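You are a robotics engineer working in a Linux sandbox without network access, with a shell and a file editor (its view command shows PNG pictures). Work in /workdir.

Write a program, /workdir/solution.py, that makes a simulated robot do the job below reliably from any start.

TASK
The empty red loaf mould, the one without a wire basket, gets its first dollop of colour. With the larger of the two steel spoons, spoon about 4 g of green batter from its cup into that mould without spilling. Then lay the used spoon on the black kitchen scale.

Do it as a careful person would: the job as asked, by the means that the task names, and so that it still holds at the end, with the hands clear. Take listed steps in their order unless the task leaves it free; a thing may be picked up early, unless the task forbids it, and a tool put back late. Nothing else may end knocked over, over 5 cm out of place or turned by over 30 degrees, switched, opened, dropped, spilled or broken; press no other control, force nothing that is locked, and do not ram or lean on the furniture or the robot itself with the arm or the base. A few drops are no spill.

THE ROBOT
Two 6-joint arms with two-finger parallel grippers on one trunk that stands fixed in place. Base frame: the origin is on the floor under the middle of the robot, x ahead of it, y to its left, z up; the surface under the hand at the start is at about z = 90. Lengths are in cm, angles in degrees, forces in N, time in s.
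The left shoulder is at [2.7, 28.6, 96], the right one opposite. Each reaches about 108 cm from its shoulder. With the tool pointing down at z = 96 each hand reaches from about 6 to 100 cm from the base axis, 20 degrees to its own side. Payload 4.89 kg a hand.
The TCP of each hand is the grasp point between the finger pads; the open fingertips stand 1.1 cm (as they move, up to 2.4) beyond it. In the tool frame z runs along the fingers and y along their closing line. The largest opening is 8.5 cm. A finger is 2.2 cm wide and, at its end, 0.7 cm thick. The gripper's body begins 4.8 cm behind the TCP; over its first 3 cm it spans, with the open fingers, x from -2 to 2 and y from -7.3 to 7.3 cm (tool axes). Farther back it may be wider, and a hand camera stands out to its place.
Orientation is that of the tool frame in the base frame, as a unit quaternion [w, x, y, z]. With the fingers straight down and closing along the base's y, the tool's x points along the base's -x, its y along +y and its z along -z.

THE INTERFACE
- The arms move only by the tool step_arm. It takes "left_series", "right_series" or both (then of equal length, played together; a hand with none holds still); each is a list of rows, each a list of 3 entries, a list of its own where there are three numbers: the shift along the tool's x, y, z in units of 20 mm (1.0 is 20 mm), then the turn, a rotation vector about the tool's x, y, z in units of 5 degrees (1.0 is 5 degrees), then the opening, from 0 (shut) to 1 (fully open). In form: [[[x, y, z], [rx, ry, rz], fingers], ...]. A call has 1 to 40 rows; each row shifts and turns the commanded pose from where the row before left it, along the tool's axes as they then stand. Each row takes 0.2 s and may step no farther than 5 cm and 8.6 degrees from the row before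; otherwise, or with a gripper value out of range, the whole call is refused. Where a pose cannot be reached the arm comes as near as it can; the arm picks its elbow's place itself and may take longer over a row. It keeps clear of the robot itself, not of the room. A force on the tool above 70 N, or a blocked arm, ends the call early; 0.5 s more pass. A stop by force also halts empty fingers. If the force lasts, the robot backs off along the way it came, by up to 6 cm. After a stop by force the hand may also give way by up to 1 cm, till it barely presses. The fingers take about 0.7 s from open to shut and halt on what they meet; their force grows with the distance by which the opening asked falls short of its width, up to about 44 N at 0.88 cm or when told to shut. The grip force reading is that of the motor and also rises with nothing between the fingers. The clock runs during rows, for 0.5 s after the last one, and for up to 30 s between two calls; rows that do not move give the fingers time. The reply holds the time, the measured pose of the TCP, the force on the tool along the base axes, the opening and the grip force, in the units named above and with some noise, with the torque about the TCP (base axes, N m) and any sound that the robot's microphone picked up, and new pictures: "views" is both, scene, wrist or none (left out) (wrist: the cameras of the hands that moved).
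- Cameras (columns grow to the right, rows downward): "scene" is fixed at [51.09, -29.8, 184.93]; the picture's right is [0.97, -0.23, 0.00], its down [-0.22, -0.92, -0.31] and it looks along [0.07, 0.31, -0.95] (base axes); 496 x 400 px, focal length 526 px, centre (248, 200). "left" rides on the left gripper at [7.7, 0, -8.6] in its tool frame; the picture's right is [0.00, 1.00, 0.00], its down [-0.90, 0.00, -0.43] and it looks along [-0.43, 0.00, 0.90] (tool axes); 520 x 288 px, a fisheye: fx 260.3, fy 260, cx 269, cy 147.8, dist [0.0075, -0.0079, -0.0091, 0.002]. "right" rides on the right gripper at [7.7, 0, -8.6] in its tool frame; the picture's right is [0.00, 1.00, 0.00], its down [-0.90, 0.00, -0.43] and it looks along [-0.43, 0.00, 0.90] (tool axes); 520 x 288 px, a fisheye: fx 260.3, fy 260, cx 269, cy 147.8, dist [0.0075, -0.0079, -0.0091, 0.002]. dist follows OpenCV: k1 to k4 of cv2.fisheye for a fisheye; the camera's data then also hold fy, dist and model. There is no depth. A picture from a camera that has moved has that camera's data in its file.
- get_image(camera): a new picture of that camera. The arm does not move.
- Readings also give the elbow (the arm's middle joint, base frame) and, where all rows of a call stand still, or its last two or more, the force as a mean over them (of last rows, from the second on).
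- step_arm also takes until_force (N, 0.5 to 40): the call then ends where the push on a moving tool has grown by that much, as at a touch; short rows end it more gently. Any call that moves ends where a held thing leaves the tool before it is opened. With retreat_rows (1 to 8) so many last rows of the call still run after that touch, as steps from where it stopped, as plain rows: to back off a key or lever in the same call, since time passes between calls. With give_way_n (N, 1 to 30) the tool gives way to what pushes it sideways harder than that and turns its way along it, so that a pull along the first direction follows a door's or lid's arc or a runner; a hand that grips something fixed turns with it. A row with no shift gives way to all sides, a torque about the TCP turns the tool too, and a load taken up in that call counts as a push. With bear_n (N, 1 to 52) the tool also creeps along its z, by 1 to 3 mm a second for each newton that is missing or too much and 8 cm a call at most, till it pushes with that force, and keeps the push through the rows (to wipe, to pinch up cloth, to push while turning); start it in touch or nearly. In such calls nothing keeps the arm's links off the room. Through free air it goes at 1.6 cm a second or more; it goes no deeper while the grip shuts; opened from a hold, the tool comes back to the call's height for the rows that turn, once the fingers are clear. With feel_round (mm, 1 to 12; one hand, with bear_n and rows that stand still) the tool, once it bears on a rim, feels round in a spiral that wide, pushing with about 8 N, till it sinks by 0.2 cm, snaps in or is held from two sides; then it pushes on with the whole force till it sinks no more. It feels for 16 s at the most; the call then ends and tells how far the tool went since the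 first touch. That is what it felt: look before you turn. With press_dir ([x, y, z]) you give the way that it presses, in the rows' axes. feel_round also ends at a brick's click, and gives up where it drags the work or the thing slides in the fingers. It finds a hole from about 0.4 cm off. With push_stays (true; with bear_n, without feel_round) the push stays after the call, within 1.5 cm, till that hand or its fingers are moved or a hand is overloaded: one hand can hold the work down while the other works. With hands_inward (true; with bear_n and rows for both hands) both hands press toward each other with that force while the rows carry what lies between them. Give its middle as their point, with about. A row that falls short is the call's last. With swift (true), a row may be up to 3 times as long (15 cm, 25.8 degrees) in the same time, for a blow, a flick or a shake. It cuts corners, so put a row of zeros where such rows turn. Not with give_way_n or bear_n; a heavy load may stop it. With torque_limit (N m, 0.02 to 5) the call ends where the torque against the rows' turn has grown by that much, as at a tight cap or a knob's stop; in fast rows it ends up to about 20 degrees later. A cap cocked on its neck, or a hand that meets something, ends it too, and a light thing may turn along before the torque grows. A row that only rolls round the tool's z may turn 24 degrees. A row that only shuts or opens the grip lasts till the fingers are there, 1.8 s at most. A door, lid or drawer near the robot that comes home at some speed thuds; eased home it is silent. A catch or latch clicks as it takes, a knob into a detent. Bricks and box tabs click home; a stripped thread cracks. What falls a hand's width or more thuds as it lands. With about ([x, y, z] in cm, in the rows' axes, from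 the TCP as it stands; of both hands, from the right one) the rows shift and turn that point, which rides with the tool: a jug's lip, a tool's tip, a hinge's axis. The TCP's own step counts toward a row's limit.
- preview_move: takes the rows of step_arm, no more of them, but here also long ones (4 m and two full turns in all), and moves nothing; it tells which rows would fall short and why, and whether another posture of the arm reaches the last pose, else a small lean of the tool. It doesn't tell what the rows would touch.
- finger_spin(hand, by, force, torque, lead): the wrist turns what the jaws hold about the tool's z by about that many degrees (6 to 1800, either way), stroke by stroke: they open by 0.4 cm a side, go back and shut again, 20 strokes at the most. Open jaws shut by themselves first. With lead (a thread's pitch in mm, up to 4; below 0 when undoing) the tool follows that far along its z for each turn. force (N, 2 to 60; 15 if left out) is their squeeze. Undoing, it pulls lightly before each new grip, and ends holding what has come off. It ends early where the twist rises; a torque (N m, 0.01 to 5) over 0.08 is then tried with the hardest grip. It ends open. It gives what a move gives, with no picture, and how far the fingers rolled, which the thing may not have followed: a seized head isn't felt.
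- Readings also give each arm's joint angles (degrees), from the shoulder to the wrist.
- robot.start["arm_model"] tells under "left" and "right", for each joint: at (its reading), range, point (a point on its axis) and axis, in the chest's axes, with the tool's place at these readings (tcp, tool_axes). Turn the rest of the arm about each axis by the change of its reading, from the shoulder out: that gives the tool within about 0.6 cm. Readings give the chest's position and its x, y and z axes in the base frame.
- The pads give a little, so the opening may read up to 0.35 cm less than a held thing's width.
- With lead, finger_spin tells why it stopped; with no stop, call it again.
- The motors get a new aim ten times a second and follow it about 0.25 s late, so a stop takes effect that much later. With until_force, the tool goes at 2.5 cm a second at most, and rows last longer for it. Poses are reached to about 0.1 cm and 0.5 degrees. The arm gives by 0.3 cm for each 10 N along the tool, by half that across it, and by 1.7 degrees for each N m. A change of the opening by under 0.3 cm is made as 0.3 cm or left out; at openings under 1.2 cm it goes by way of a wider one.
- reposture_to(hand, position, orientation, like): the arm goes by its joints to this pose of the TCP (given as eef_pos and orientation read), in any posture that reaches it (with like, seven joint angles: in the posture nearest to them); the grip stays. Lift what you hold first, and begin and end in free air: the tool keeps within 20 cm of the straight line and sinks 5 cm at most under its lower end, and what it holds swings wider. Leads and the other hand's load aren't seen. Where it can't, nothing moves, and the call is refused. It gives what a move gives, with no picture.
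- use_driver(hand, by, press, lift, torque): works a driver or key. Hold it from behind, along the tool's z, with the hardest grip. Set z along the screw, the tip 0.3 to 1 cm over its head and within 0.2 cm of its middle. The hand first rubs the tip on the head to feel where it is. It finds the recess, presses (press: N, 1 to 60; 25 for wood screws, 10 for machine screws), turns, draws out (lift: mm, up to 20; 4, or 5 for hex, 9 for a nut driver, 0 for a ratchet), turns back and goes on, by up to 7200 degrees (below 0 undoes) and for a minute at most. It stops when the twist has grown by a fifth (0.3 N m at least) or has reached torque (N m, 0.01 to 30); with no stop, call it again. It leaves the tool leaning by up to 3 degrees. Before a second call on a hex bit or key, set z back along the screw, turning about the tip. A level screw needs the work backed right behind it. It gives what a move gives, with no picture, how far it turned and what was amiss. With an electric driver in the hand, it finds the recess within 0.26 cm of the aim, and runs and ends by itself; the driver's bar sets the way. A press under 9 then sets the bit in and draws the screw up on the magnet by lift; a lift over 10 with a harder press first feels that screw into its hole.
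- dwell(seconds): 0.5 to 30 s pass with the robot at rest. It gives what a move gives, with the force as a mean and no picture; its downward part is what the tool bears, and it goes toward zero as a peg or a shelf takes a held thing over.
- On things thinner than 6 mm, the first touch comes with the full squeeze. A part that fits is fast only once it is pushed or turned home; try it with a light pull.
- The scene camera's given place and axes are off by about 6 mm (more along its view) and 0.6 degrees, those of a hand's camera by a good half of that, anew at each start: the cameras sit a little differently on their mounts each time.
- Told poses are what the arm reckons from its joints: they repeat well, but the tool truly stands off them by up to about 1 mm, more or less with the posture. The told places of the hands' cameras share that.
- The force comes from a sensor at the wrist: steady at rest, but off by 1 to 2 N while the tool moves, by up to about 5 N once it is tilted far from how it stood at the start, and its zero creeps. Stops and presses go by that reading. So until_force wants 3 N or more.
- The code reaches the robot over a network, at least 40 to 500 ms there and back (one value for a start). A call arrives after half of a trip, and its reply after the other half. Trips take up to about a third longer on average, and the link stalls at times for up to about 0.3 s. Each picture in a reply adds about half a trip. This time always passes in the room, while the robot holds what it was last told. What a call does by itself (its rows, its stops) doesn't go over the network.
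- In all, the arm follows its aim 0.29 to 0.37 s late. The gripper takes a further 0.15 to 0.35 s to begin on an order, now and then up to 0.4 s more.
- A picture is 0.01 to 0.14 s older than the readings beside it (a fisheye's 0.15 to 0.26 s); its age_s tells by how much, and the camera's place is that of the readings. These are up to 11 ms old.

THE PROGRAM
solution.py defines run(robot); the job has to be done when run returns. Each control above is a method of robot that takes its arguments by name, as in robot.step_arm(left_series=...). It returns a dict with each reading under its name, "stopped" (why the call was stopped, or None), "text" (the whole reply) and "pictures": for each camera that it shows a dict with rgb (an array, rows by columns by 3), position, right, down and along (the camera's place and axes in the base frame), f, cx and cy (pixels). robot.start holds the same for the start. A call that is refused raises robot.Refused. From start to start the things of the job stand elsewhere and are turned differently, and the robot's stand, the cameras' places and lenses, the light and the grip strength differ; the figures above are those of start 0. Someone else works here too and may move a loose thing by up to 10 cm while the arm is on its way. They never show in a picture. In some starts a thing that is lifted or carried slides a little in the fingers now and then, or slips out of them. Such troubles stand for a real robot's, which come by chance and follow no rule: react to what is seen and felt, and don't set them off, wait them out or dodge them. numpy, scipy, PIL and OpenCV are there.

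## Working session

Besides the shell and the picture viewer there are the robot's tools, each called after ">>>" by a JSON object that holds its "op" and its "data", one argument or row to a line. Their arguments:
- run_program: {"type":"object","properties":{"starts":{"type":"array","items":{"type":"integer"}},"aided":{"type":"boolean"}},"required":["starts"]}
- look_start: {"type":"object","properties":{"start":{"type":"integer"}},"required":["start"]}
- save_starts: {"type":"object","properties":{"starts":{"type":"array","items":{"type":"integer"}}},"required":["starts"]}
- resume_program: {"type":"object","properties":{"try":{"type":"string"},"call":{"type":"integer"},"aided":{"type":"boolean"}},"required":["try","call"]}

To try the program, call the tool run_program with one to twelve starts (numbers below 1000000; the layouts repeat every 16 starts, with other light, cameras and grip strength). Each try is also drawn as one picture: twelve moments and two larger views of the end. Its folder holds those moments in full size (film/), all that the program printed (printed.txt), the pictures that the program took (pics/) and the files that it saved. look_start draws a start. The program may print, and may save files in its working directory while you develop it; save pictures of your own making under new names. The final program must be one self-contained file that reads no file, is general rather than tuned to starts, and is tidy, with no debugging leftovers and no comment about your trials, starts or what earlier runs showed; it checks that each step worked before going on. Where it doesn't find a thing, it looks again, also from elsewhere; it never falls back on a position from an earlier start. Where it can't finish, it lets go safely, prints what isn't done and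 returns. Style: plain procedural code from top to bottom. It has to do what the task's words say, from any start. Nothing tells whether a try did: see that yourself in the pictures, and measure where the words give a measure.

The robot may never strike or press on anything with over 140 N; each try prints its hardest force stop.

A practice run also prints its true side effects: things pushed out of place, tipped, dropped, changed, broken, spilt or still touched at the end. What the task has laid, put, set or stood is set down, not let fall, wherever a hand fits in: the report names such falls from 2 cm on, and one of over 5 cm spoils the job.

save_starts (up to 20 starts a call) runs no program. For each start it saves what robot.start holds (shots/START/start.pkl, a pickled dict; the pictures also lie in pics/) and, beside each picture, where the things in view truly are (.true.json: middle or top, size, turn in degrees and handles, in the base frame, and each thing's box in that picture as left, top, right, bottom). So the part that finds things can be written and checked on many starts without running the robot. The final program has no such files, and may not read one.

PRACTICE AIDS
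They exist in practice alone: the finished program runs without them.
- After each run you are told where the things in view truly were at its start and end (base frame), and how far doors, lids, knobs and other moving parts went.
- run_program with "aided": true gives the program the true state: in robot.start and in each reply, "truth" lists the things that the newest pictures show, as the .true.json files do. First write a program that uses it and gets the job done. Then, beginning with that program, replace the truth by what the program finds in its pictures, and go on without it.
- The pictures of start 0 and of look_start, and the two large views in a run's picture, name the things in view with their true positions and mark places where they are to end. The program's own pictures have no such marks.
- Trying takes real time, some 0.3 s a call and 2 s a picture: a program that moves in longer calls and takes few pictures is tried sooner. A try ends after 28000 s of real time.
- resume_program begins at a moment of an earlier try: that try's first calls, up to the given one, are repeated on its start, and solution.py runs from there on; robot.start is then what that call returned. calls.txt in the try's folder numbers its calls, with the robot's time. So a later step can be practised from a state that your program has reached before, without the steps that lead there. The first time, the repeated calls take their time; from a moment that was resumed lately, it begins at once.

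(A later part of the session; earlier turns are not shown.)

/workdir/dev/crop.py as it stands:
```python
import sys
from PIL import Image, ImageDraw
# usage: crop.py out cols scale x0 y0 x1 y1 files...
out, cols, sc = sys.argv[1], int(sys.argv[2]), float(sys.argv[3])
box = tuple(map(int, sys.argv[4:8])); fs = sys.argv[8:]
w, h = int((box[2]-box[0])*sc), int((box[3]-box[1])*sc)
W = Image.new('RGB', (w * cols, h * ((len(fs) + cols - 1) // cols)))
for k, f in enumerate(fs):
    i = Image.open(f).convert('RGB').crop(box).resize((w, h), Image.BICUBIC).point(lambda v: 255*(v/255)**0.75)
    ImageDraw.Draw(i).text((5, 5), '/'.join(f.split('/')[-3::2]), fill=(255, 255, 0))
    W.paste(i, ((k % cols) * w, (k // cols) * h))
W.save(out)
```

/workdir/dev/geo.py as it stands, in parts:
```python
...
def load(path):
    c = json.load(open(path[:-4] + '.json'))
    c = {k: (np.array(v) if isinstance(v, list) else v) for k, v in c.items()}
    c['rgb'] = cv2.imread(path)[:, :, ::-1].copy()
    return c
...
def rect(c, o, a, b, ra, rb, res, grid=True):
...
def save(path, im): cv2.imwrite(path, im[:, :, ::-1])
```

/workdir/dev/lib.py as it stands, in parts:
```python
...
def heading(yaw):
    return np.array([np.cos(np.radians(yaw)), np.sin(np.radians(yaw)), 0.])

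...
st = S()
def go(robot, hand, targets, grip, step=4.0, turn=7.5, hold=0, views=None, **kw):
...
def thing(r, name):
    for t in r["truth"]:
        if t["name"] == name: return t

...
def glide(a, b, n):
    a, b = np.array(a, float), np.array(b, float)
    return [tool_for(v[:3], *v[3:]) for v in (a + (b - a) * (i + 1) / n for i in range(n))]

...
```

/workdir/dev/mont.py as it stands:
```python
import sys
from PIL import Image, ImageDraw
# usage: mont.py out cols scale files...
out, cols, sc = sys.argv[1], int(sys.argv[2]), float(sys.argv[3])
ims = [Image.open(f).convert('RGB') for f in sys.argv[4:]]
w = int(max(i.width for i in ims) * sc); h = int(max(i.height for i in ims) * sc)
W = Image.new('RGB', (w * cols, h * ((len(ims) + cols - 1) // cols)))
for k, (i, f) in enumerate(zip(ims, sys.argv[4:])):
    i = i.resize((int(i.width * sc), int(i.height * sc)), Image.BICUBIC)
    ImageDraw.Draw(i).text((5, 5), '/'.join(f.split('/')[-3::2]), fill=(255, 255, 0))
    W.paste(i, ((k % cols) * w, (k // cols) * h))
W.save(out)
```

View /workdir/v/a.png

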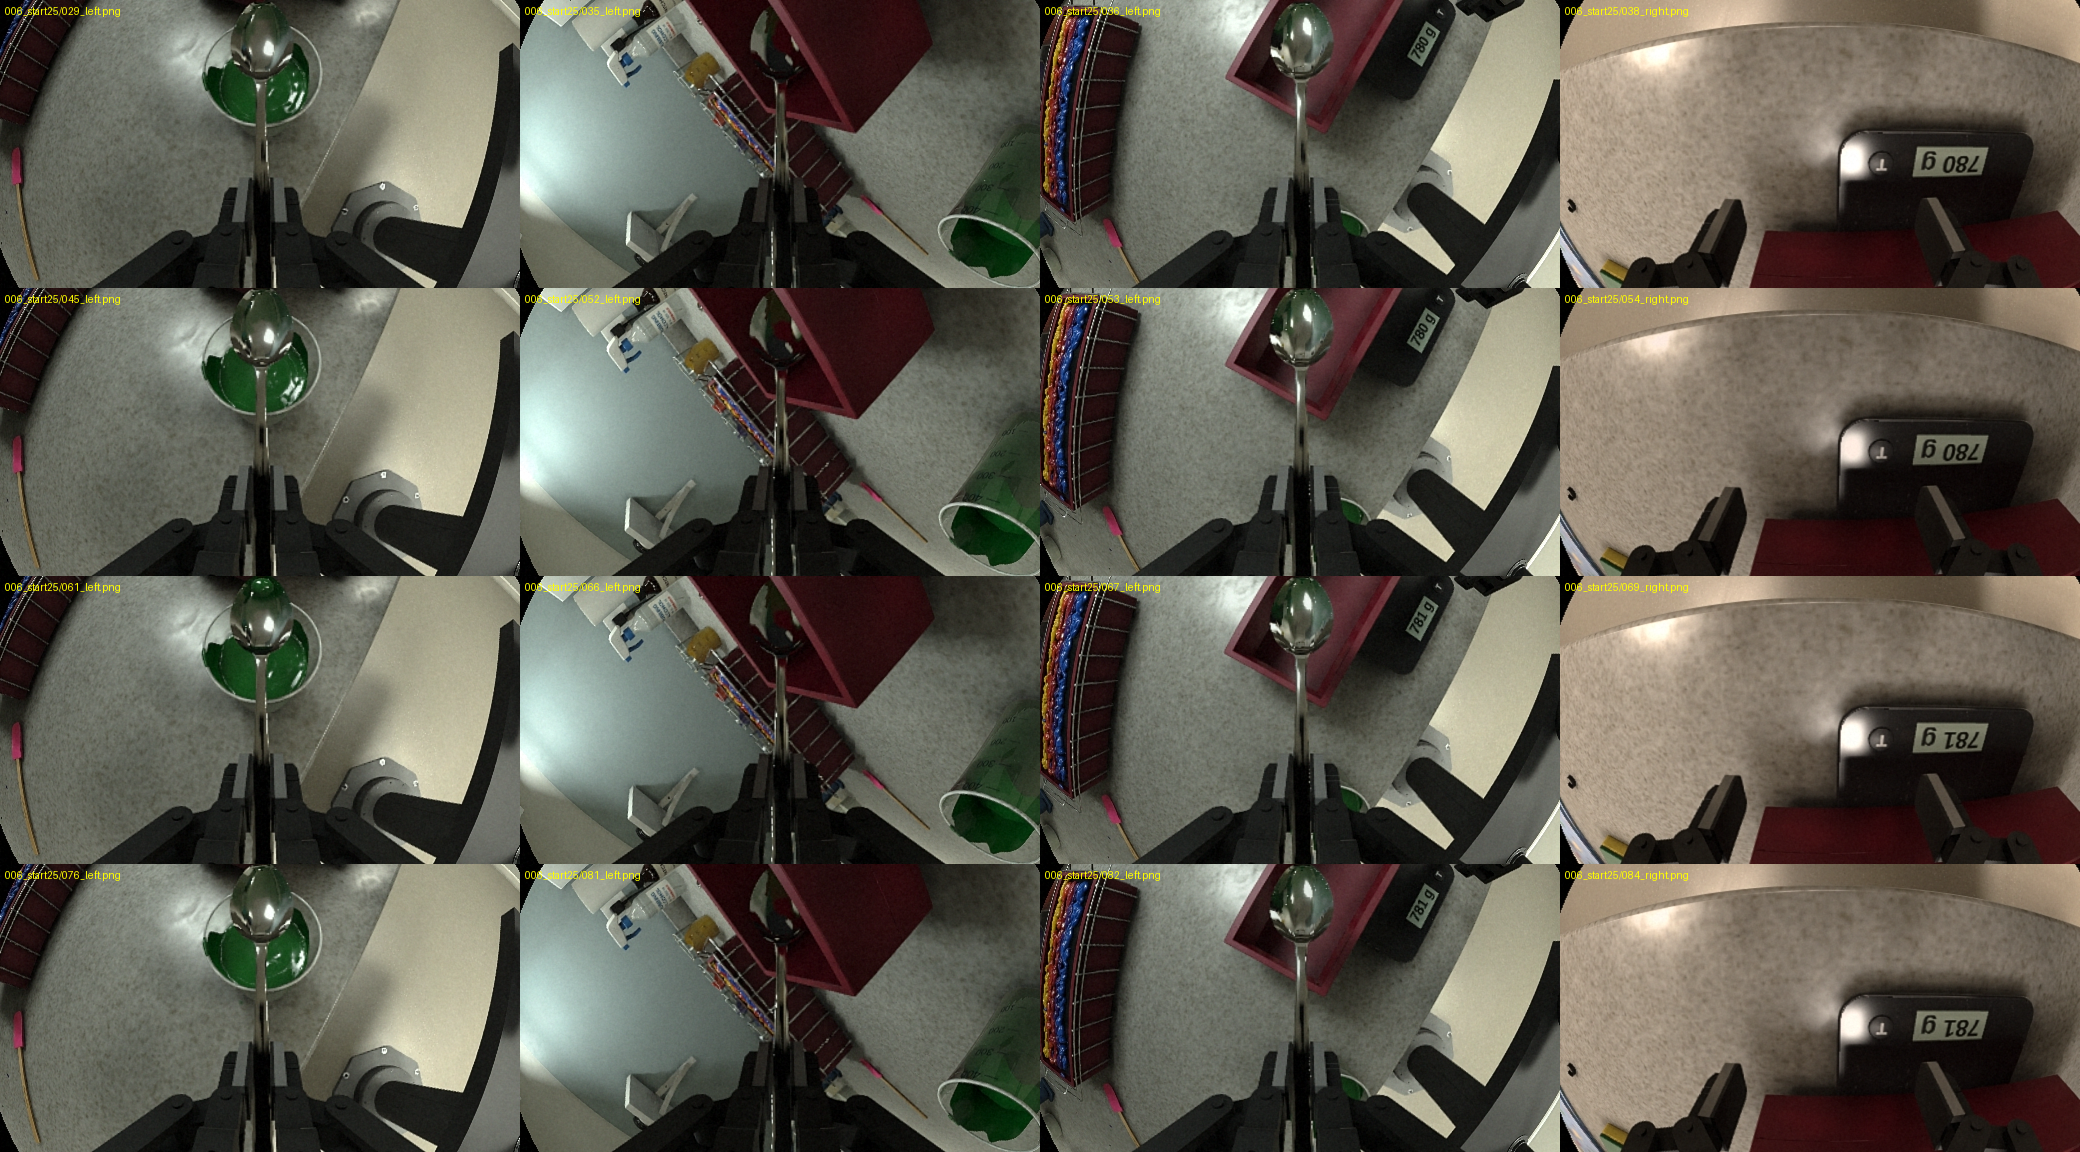

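```bash
cd /workdir; P=runs/006_start25/pics; python3 dev/crop.py v/a.png 4 3.5 190 0 330 140 $P/029_left.png $P/045_left.png $P/061_left.png $P/076_left.png $P/036_left.png $P/053_left.png $P/067_left.png $P/082_left.png; cat runs/006_start25/calls.txt | tr '\n' ';'
```

```text
1 3.4 s step_arm;2 5.0 s step_arm;3 6.9 s step_arm;4 8.9 s step_arm;5 13.6 s step_arm;6 16.6 s step_arm;7 18.5 s step_arm;8 23.5 s step_arm;9 28.7 s step_arm;10 30.2 s step_arm;11 33.2 s step_arm;12 34.3 s step_arm;13 36.2 s step_arm;14 38.9 s step_arm;15 39.3 s get_image;16 40.7 s dwell;17 47.8 s step_arm;18 49.6 s dwell;19 57.7 s step_arm;20 60.9 s step_arm;21 69.9 s step_arm;22 72.9 s step_arm;23 76.7 s dwell;24 77.1 s get_image;25 82.4 s step_arm;26 82.8 s get_image;27 90.0 s step_arm;28 91.9 s dwell;29 96.9 s step_arm;30 101.8 s dwell;31 104.9 s step_arm;32 113.9 s step_arm;33 116.9 s step_arm;34 120.7 s dwell;35 121.0 s get_image;36 126.3 s step_arm;37 126.7 s get_image;38 134.0 s step_arm;39 135.8 s dwell;40 139.9 s step_arm;41 144.7 s dwell;42 147.9 s step_arm;43 156.9 s step_arm;44 159.9 s step_arm;45 163.8 s dwell;46 164.1 s get_image;47 169.4 s step_arm;48 169.8 s get_image;49 177.2 s step_arm;50 179.0 s dwell;51 184.7 s step_arm;52 189.5 s dwell;53 192.7 s step_arm;54 201.7 s step_arm;55 204.7 s step_arm;56 208.5 s dwell;57 208.8 s get_image;58 214.0 s step_arm;59 214.5 s get_image;
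```

View /workdir/v/a.png

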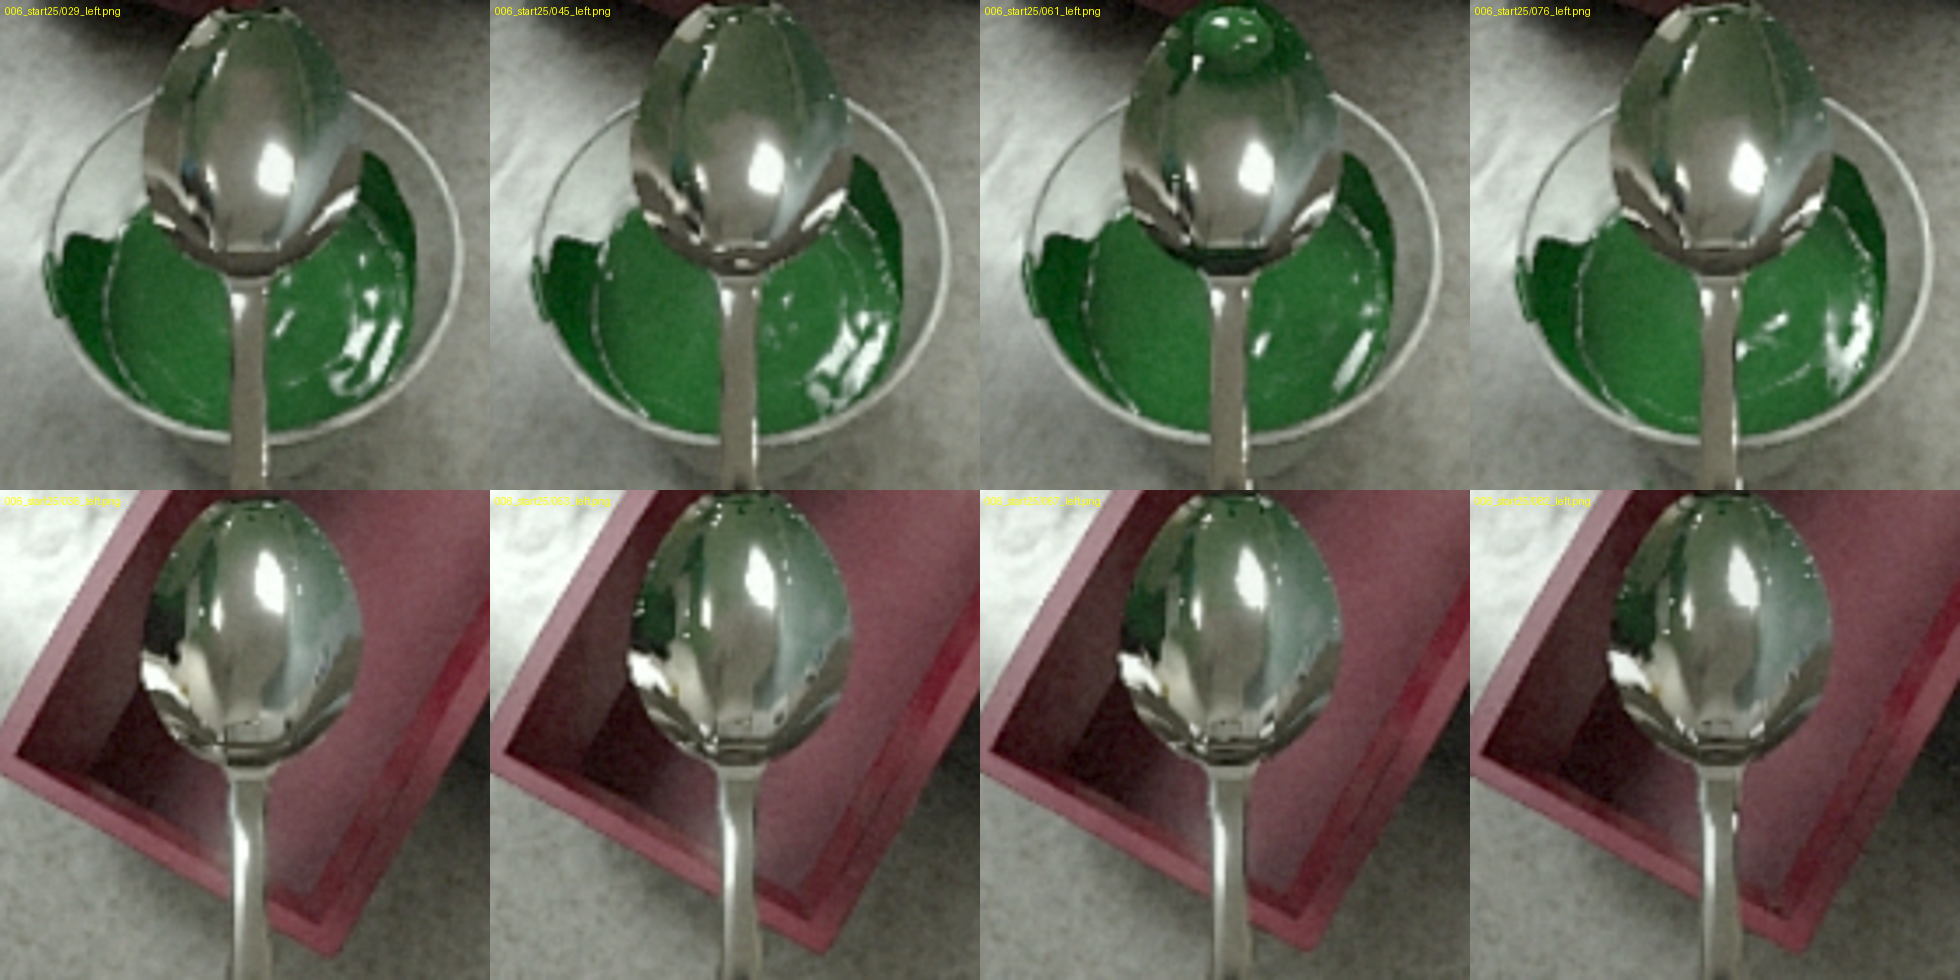

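```bash
cd /workdir; cat > dev/e6.py <<'EOF'
def rimz(th, u=0.5, margin=0.4):
    t = np.radians(th); return 100 + margin - (4.4 + u) * np.tan(t) + 0.2 / np.cos(t)
def run(robot):
    st.r = robot.start; st.quiet = 1
    cup = np.array([60.9, -0.4, 95]); Y = -60
    cur = [69.1 + 6.45 * np.cos(np.radians(-42)), 53.1 + 6.45 * np.sin(np.radians(-42)), 106.65, -42, 0, 0]
    def mv(keys, views=None, **kw):
        nonlocal cur
        path = []
        for k, n in keys:
            path += glide(cur, k, n); cur = list(k)
        return go(robot, "left", path, 0, views=views, **kw)
    def at(z, th, u=0.5):
        b = cup + heading(Y) * u
        return [b[0], b[1], z, Y, th, 0]
    m = [73, -16]
    S = {
     "deep50 straight": [(at(103, 50, 0.8), 5), (at(95, 50, 0.8), 10), (at(95, 50, 0.8), 3), (at(103, 50, 0.8), 10)],
     "deep50 pivot fast": [(at(103, 50, 0.8), 5), (at(95, 50, 0.8), 10), (at(95, 50, 0.8), 3), (at(97.1, 35), 2), (at(98.3, 25), 2), (at(103, 15), 3)],
     "35 fast": [(at(103, 35), 5), (at(97.1, 35), 10), (at(97.1, 35), 3), (at(103, 35), 2)],
     "sweep": [(at(103, 55, -1.5), 5), (at(96, 55, -1.2), 10), (at(96, 43, 0.8), 5), (at(97.1, 35), 2), (at(103, 25), 5)],
     "30 wait": [(at(103, 30), 5), (at(97.7, 30), 10), (at(97.7, 30), 25), (at(103, 30), 8)],
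    }
    for name, keys in S.items():
        mv([(at(106, 20), 15 if cur[1] > 20 else 8)])
        mv(keys, views="wrist")
        r = mv([(at(104, 0), 8)], views="wrist", hold=3)
        print(name, r["t"], thing(r, "spoon"))
        r = mv([([*m, 106, Y, 0, 0], 10), ([*m, 100.5, Y, 25, 0], 8), ([*m, 99, Y, 45, 80], 15)])
        robot.dwell(seconds=3)
        r = mv([([*m, 100.5, Y, 25, 0], 12), ([*m, 108, Y, 20, 0], 6)], views="wrist", hold=3)
EOF
cat dev/lib.py dev/e6.py > solution.py
```

```text
(no output)
```

>>> {"op": "resume_program", "data": {
  "try": "runs/005_start25",
  "call": 16,
  "aided": true
}}

```text
start 25: the program ran to its end; ended at 191 s after 31 calls; force stops 0; side effects: spare mould was pushed out of place; dessert spoon is still touched; picture: runs/007_start25/film.png
truly, at the start (base frame, cm): spoon middle [69.1, 53.1, 90.9], turned -42.0 degrees; cup of green batter middle [60.9, -0.4, 95.0], turned 20.0 degrees; empty loaf mould middle [80.0, 5.0, 94.7], turned -90.0 degrees; kitchen scale pan top [71.8, -27.0, 91.8], turned -90.0 degrees; kitchen scale tare button middle [61.4, -32.5, 91.9], slid to -0.0 (shut 0.0, open 0.2); kitchen scale middle [70.0, -27.0, 90.9], turned -90.0 degrees; pink spatula spoon middle [86.2, 30.8, 90.4], turned -47.0 degrees
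truly, at the end (base frame, cm): spoon middle [69.8, -10.5, 109.5], turned -60.0 degrees; cup of green batter middle [60.8, -0.1, 95.0], turned 20.0 degrees; empty loaf mould middle [73.0, -26.0, 96.5], turned -90.0 degrees; kitchen scale pan top [71.8, -27.0, 91.8], turned -90.0 degrees; kitchen scale tare button middle [61.4, -32.5, 91.9], slid to -0.0 (shut 0.0, open 0.2); kitchen scale middle [70.0, -27.0, 90.9], turned -90.0 degrees; empty mixing cup middle [87.0, -52.5, 95.0], turned -90.0 degrees; swirl stick middle [93.0, -42.5, 90.3], turned 1.0 degrees; teal spatula spoon middle [93.0, -37.5, 90.4], turned 6.0 degrees; soap trimming middle [70.3, -73.1, 90.4], turned -65.0 degrees; wire basket middle [101.4, 5.2, 95.7], turned -79.0 degrees; rainbow soap loaf middle [101.5, 5.0, 95.2]; loaf mould middle [101.5, 5.0, 95.3], turned -79.0 degrees; sponge middle [85.5, -69.0, 91.6]; soap trimming middle [67.3, -77.4, 90.6], turned -18.0 degrees
truly, parts that move: kitchen scale tare button slides from 0 (shut) to 2 (open) mm: -0 at the start, -0 to -0 on the way, -0 at the end; dial turns from 0 (shut) to 355 (open) degrees: 0 at the start, 0 to 0 on the way, 0 at the end
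deep50 straight 54.5 {'name': 'spoon', 'centre': [57.9, 4.8, 103.2], 'size': [18.9, 3.9, 1.8], 'yaw': -60.0, 'tilt': 0, 'foot_top_z': [102.3, 104.1], 'handles': [[56.5, 7.1, 103.1]]}
deep50 pivot fast 83.2 {'name': 'spoon', 'centre': [57.8, 4.8, 103.2], 'size': [18.9, 3.9, 1.8], 'yaw': -60.0, 'tilt': 1, 'foot_top_z': [102.3, 104.1], 'handles': [[56.5, 7.0, 103.2]]}
35 fast 110.7 {'name': 'spoon', 'centre': [57.8, 4.8, 103.2], 'size': [18.9, 3.9, 1.8], 'yaw': -60.0, 'tilt': 1, 'foot_top_z': [102.3, 104.2], 'handles': [[56.5, 7.0, 103.2]]}
sweep 139.6 {'name': 'spoon', 'centre': [57.9, 4.7, 103.2], 'size': [18.9, 3.9, 1.8], 'yaw': -60.0, 'tilt': 2, 'foot_top_z': [102.3, 104.2], 'handles': [[56.5, 7.0, 103.2]]}
30 wait 173.6 {'name': 'spoon', 'centre': [57.9, 4.7, 103.3], 'size': [18.9, 3.9, 1.8], 'yaw': -60.0, 'tilt': 2, 'foot_top_z': [102.3, 104.3], 'handles': [[56.6, 7.0, 103.3]]}
```

```bash
cd /workdir; R=$(ls -d runs/* | tail -1); python3 dev/crop.py v/a.png 6 1.5 190 0 420 150 $(ls $R/pics/*.png | tail -15)
```

```text
(no output)
```

View /workdir/v/a.png

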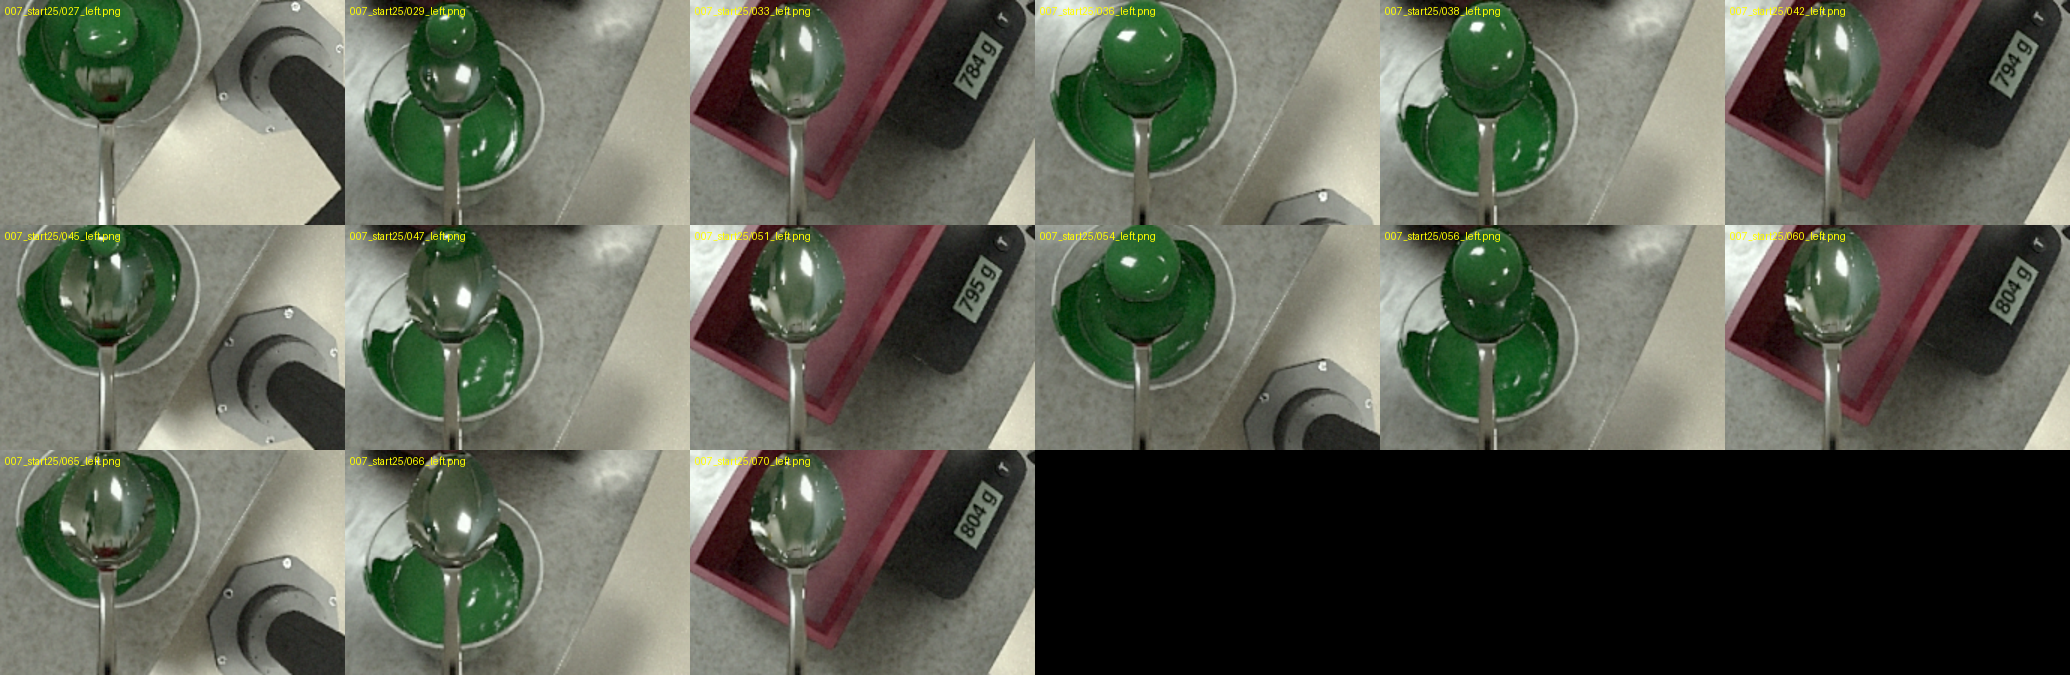

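```bash
cd /workdir; cat > dev/e7.py <<'EOF'
import time
def run(robot):
    st.r = robot.start; st.quiet = 1
    cup = np.array([60.9, -0.4, 95]); Y = -60
    cur = [69.1 + 6.45 * np.cos(np.radians(-42)), 53.1 + 6.45 * np.sin(np.radians(-42)), 106.65, -42, 0, 0]
    def mv(keys, views=None, **kw):
        nonlocal cur
        path = []; t0 = time.time(); s0 = st.r["t"]
        for k, n in keys:
            path += glide(cur, k, n); cur = list(k)
        r = go(robot, "left", path, 0, views=views, **kw)
        print("  real %.1f sim %.1f" % (time.time() - t0, r["t"] - s0), r["left_contact_force"], end=";")
        return r
    def at(z, th, u=0.5):
        b = cup + heading(Y) * u
        return [b[0], b[1], z, Y, th, 0]
    mv([(at(104, 0), 14)], views="wrist")
    for i, (th, z, u, n) in enumerate([(50, 95, .8, 10), (50, 94.3, 1, 11), (50, 96, .6, 9), (60, 95, 0, 10), (60, 94, 0.3, 11), (45, 95.7, .8, 9), (50, 95, .8, 25), (50, 95, .8, 4), (50, 95, .8, 10)]):
        keys = [(at(103, th, u), 8), (at(z, th, u), 5), (at(z, th, u), 2), (at(103, th, u), n)]
        if i == 8:
            mv(keys, views="wrist")
            mv([(at(103, th, u), 1)], hold=10, views="wrist")
            keys = []
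        r = mv(keys + [(at(104, 0), 8)], views="wrist", hold=1)
        print("\n", th, z, u, n, r["t"], thing(r, "spoon")["tilt"], thing(r, "cup of green batter")["centre"])
EOF
cat dev/lib.py dev/e7.py > solution.py
```

```text
(no output)
```

>>> {"op": "resume_program", "data": {
  "try": "runs/005_start25",
  "call": 16,
  "aided": true
}}

```text
start 25: the program ran to its end; ended at 129 s after 15 calls; force stops 0; side effects: spare mould was pushed out of place; dessert spoon is still touched; something was spilt; picture: runs/008_start25/film.png
truly, at the start (base frame, cm): spoon middle [69.1, 53.1, 90.9], turned -42.0 degrees; cup of green batter middle [60.9, -0.4, 95.0], turned 20.0 degrees; empty loaf mould middle [80.0, 5.0, 94.7], turned -90.0 degrees; kitchen scale pan top [71.8, -27.0, 91.8], turned -90.0 degrees; kitchen scale tare button middle [61.4, -32.5, 91.9], slid to -0.0 (shut 0.0, open 0.2); kitchen scale middle [70.0, -27.0, 90.9], turned -90.0 degrees; pink spatula spoon middle [86.2, 30.8, 90.4], turned -47.0 degrees
truly, at the end (base frame, cm): spoon middle [57.8, 4.8, 103.3], turned -60.0 degrees; cup of green batter middle [60.8, -0.2, 95.0], turned 20.0 degrees; empty loaf mould middle [73.0, -26.0, 96.5], turned -90.0 degrees; kitchen scale pan top [71.8, -27.0, 91.8], turned -90.0 degrees; kitchen scale tare button middle [61.4, -32.5, 91.9], slid to -0.0 (shut 0.0, open 0.2); kitchen scale middle [70.0, -27.0, 90.9], turned -90.0 degrees; empty mixing cup middle [87.0, -52.5, 95.0], turned -90.0 degrees; swirl stick middle [93.0, -42.5, 90.3], turned 1.0 degrees; teal spatula spoon middle [93.0, -37.5, 90.4], turned 6.0 degrees; soap trimming middle [70.3, -73.1, 90.4], turned -65.0 degrees; pink spatula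 spoon middle [86.2, 30.8, 90.4], turned -47.0 degrees; sponge middle [85.5, -69.0, 91.6]; soap trimming middle [67.3, -77.4, 90.6], turned -18.0 degrees
truly, parts that move: kitchen scale tare button slides from 0 (shut) to 2 (open) mm: -0 at the start, -0 to -0 on the way, -0 at the end; dial turns from 0 (shut) to 355 (open) degrees: 0 at the start, 0 to 0 on the way, 0 at the end
  real 15.0 sim 3.9 [1.3, 2.5, 0.9];  real 168.8 sim 7.9 [0.9, 1.9, 0.7];
 50 95 0.8 10 52.5 0 [60.9, -0.4, 95.0]
  real 181.8 sim 8.0 [1.4, 2.1, 0.6];
 50 94.3 1 11 60.5 2 [60.8, -0.2, 95.0]
  real 157.2 sim 7.7 [1.2, 1.7, 0.7];
 50 96 0.6 9 68.2 1 [60.8, -0.2, 95.0]
  real 263.1 sim 10.6 [1.2, 1.7, 1.1];
 60 95 0 10 78.8 1 [60.8, -0.2, 95.0]
  real 237.7 sim 11.2 [1.2, 1.7, 1.0];
 60 94 0.3 11 90.0 2 [60.8, -0.2, 95.0]
  real 168.8 sim 7.8 [1.2, 1.6, 0.9];
 45 95.7 0.8 9 97.8 1 [60.8, -0.2, 95.0]
  real 235.5 sim 11.8 [1.0, 1.8, 1.0];
 50 95 0.8 25 109.6 2 [60.8, -0.2, 95.0]
  real 149.2 sim 6.6 [1.3, 1.6, 1.0];
 50 95 0.8 4 116.2 2 [60.8, -0.2, 95.0]
  real 103.4 sim 6.1 [-0.8, -0.7, -0.6];  real 24.5 sim 3.2 [-0.9, -0.8, -0.6];  real 38.8 sim 2.8 [1.1, 1.9, 1.1];
 50 95 0.8 10 128.3 2 [60.8, -0.2, 95.0]
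```

```bash
cd /workdir; R=$(ls -d runs/* | tail -1); python3 dev/crop.py v/a.png 6 2.5 195 0 325 130 $(ls $R/pics/*.png | tail -12)
```

```text
(no output)
```

View /workdir/v/a.png

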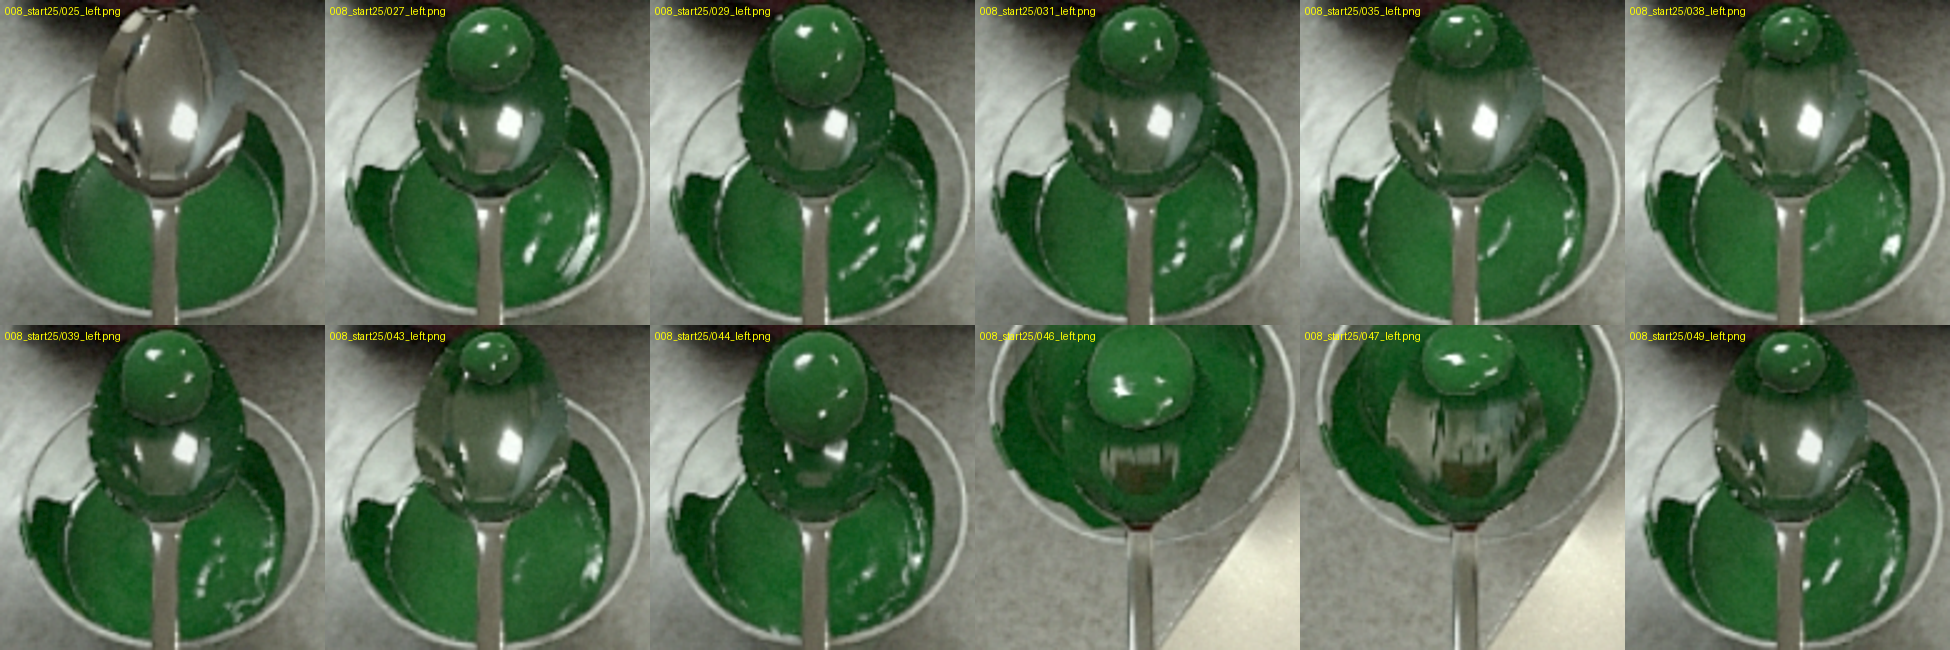

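>>> {"op": "save_starts", "data": {
  "starts": [16,17,18,19,20,21,22,23,24,25,26,27,28,29,30,31,32,33,34,35]
}}

```text
shots/16: start.pkl, pics/000_scene.true.json, pics/000_right.true.json, pics/000_left.true.json
shots/17: start.pkl, pics/000_scene.true.json, pics/000_right.true.json, pics/000_left.true.json
shots/18: start.pkl, pics/000_scene.true.json, pics/000_right.true.json, pics/000_left.true.json
shots/19: start.pkl, pics/000_scene.true.json, pics/000_right.true.json, pics/000_left.true.json
shots/20: start.pkl, pics/000_scene.true.json, pics/000_right.true.json, pics/000_left.true.json
shots/21: start.pkl, pics/000_scene.true.json, pics/000_right.true.json, pics/000_left.true.json
shots/22: start.pkl, pics/000_scene.true.json, pics/000_right.true.json, pics/000_left.true.json
shots/23: start.pkl, pics/000_scene.true.json, pics/000_right.true.json, pics/000_left.true.json
shots/24: start.pkl, pics/000_scene.true.json, pics/000_right.true.json, pics/000_left.true.json
shots/25: start.pkl, pics/000_scene.true.json, pics/000_right.true.json, pics/000_left.true.json
shots/26: start.pkl, pics/000_scene.true.json, pics/000_right.true.json, pics/000_left.true.json
shots/27: start.pkl, pics/000_scene.true.json, pics/000_right.true.json, pics/000_left.true.json
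shots/28: start.pkl, pics/000_scene.true.json, pics/000_right.true.json, pics/000_left.true.json
shots/29: start.pkl, pics/000_scene.true.json, pics/000_right.true.json, pics/000_left.true.json
shots/30: start.pkl, pics/000_scene.true.json, pics/000_right.true.json, pics/000_left.true.json
shots/31: start.pkl, pics/000_scene.true.json, pics/000_right.true.json, pics/000_left.true.json
shots/32: start.pkl, pics/000_scene.true.json, pics/000_right.true.json, pics/000_left.true.json
shots/33: start.pkl, pics/000_scene.true.json, pics/000_right.true.json, pics/000_left.true.json
shots/34: start.pkl, pics/000_scene.true.json, pics/000_right.true.json, pics/000_left.true.json
shots/35: start.pkl, pics/000_scene.true.json, pics/000_right.true.json, pics/000_left.true.json
```

>>> {"op": "save_starts", "data": {
  "starts": [36,37,38,39,40,41,42,43,44,45,46,47,48,49,50,51,52,53,54,55]
}}

```text
shots/36: start.pkl, pics/000_scene.true.json, pics/000_right.true.json, pics/000_left.true.json
shots/37: start.pkl, pics/000_scene.true.json, pics/000_right.true.json, pics/000_left.true.json
shots/38: start.pkl, pics/000_scene.true.json, pics/000_right.true.json, pics/000_left.true.json
shots/39: start.pkl, pics/000_scene.true.json, pics/000_right.true.json, pics/000_left.true.json
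shots/40: start.pkl, pics/000_scene.true.json, pics/000_right.true.json, pics/000_left.true.json
shots/41: start.pkl, pics/000_scene.true.json, pics/000_right.true.json, pics/000_left.true.json
shots/42: start.pkl, pics/000_scene.true.json, pics/000_right.true.json, pics/000_left.true.json
shots/43: start.pkl, pics/000_scene.true.json, pics/000_right.true.json, pics/000_left.true.json
shots/44: start.pkl, pics/000_scene.true.json, pics/000_right.true.json, pics/000_left.true.json
shots/45: start.pkl, pics/000_scene.true.json, pics/000_right.true.json, pics/000_left.true.json
shots/46: start.pkl, pics/000_scene.true.json, pics/000_right.true.json, pics/000_left.true.json
shots/47: start.pkl, pics/000_scene.true.json, pics/000_right.true.json, pics/000_left.true.json
shots/48: start.pkl, pics/000_scene.true.json, pics/000_right.true.json, pics/000_left.true.json
shots/49: start.pkl, pics/000_scene.true.json, pics/000_right.true.json, pics/000_left.true.json
shots/50: start.pkl, pics/000_scene.true.json, pics/000_right.true.json, pics/000_left.true.json
shots/51: start.pkl, pics/000_scene.true.json, pics/000_right.true.json, pics/000_left.true.json
shots/52: start.pkl, pics/000_scene.true.json, pics/000_right.true.json, pics/000_left.true.json
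shots/53: start.pkl, pics/000_scene.true.json, pics/000_right.true.json, pics/000_left.true.json
shots/54: start.pkl, pics/000_scene.true.json, pics/000_right.true.json, pics/000_left.true.json
shots/55: start.pkl, pics/000_scene.true.json, pics/000_right.true.json, pics/000_left.true.json
```

```bash
cd /workdir; python3 dev/mont.py v/a.png 6 0.68 $(for s in $(seq 16 39); do echo shots/$s/pics/000_scene.png; done); ls runs/007_start25/film
```

```text
00_39s.png
01_45s.png
02_62s.png
03_71s.png
04_91s.png
05_100s.png
06_118s.png
07_127s.png
08_147s.png
09_156s.png
10_181s.png
11_191s.png
```

View /workdir/v/a.png

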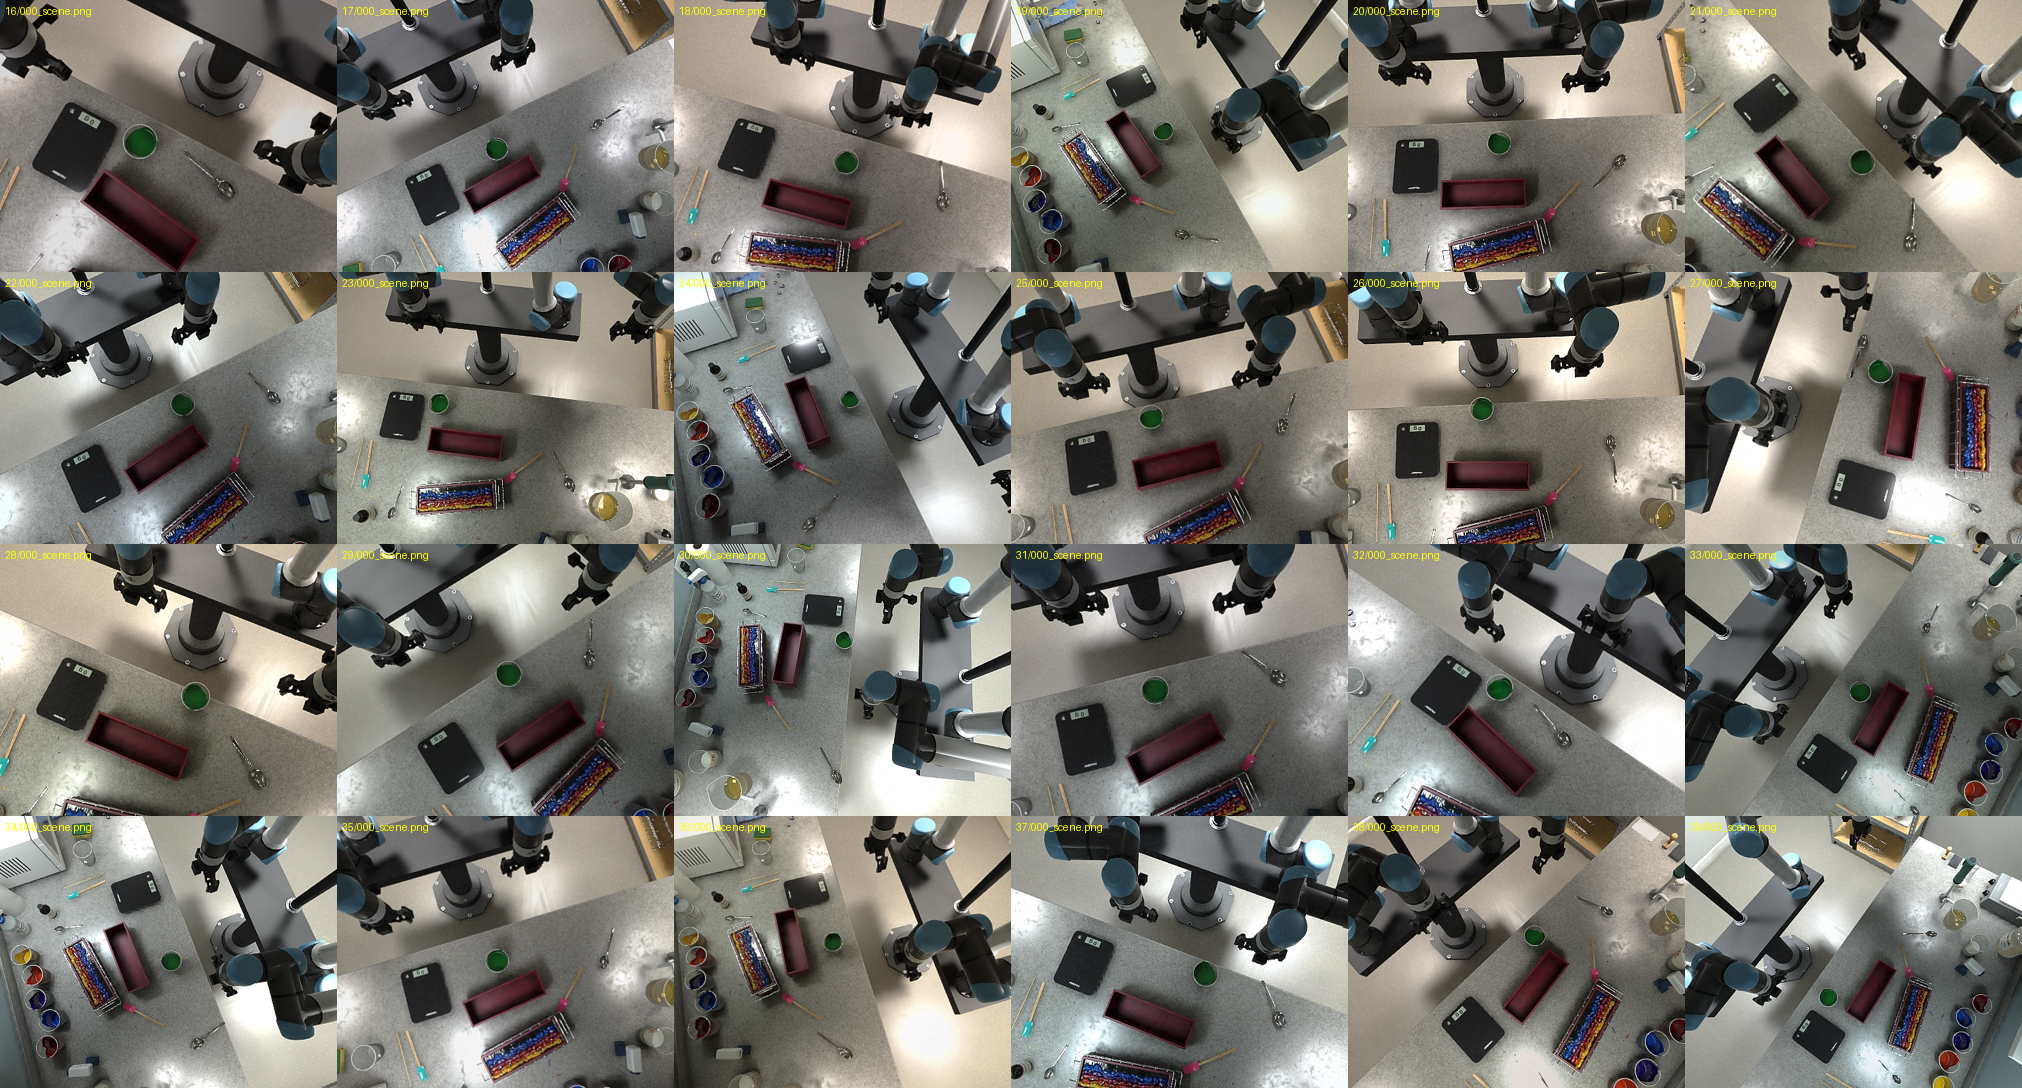

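```bash
cd /workdir; python3 - <<'EOF'
import sys; sys.path.insert(0,'dev')
from geo import *
from PIL import Image
ims=[Image.open(f'runs/007_start25/film/{f}').convert('RGB') for f in ['02_62s.png','04_91s.png','06_118s.png','11_191s.png']]
print(ims[0].size)
W=Image.new('RGB',(1760,330))
for k,i in enumerate(ims):
    s=i.width/496
    W.paste(i.crop((int(30*s),int(230*s),int(206*s),int(362*s))).resize((440,330),Image.BICUBIC),(k*440,0))
# in-hand spoon, rectified in the plane of the rim
exec(open('dev/lib.py').read())
c=load('runs/008_start25/pics/025_left.png')
Y=-60; b=np.array([60.9,-0.4,104])+heading(Y)*0.5
d=heading(Y); n=np.array([-d[1],d[0],0])
a=rect(c,b-d*6.45,d,n,(-11,11),(-3,3),0.0125)
c=load('runs/002_start0/pics/002_left.png')
d=heading(74); n=np.array([-d[1],d[0],0])
b1=rect(c,[58.9,10.6,91.65],d,n,(-11,11),(-2.5,2.5),0.0125)
b2=rect(c,[58.9,10.6,90.3],d,n,(-11,11),(-1.5,1.5),0.0125)
save('v/a.png',np.vstack([np.array(W),a[:,:1760],b1[:,:1760],b2[:,:1760]]))
EOF
```

```text
(640, 400)
```

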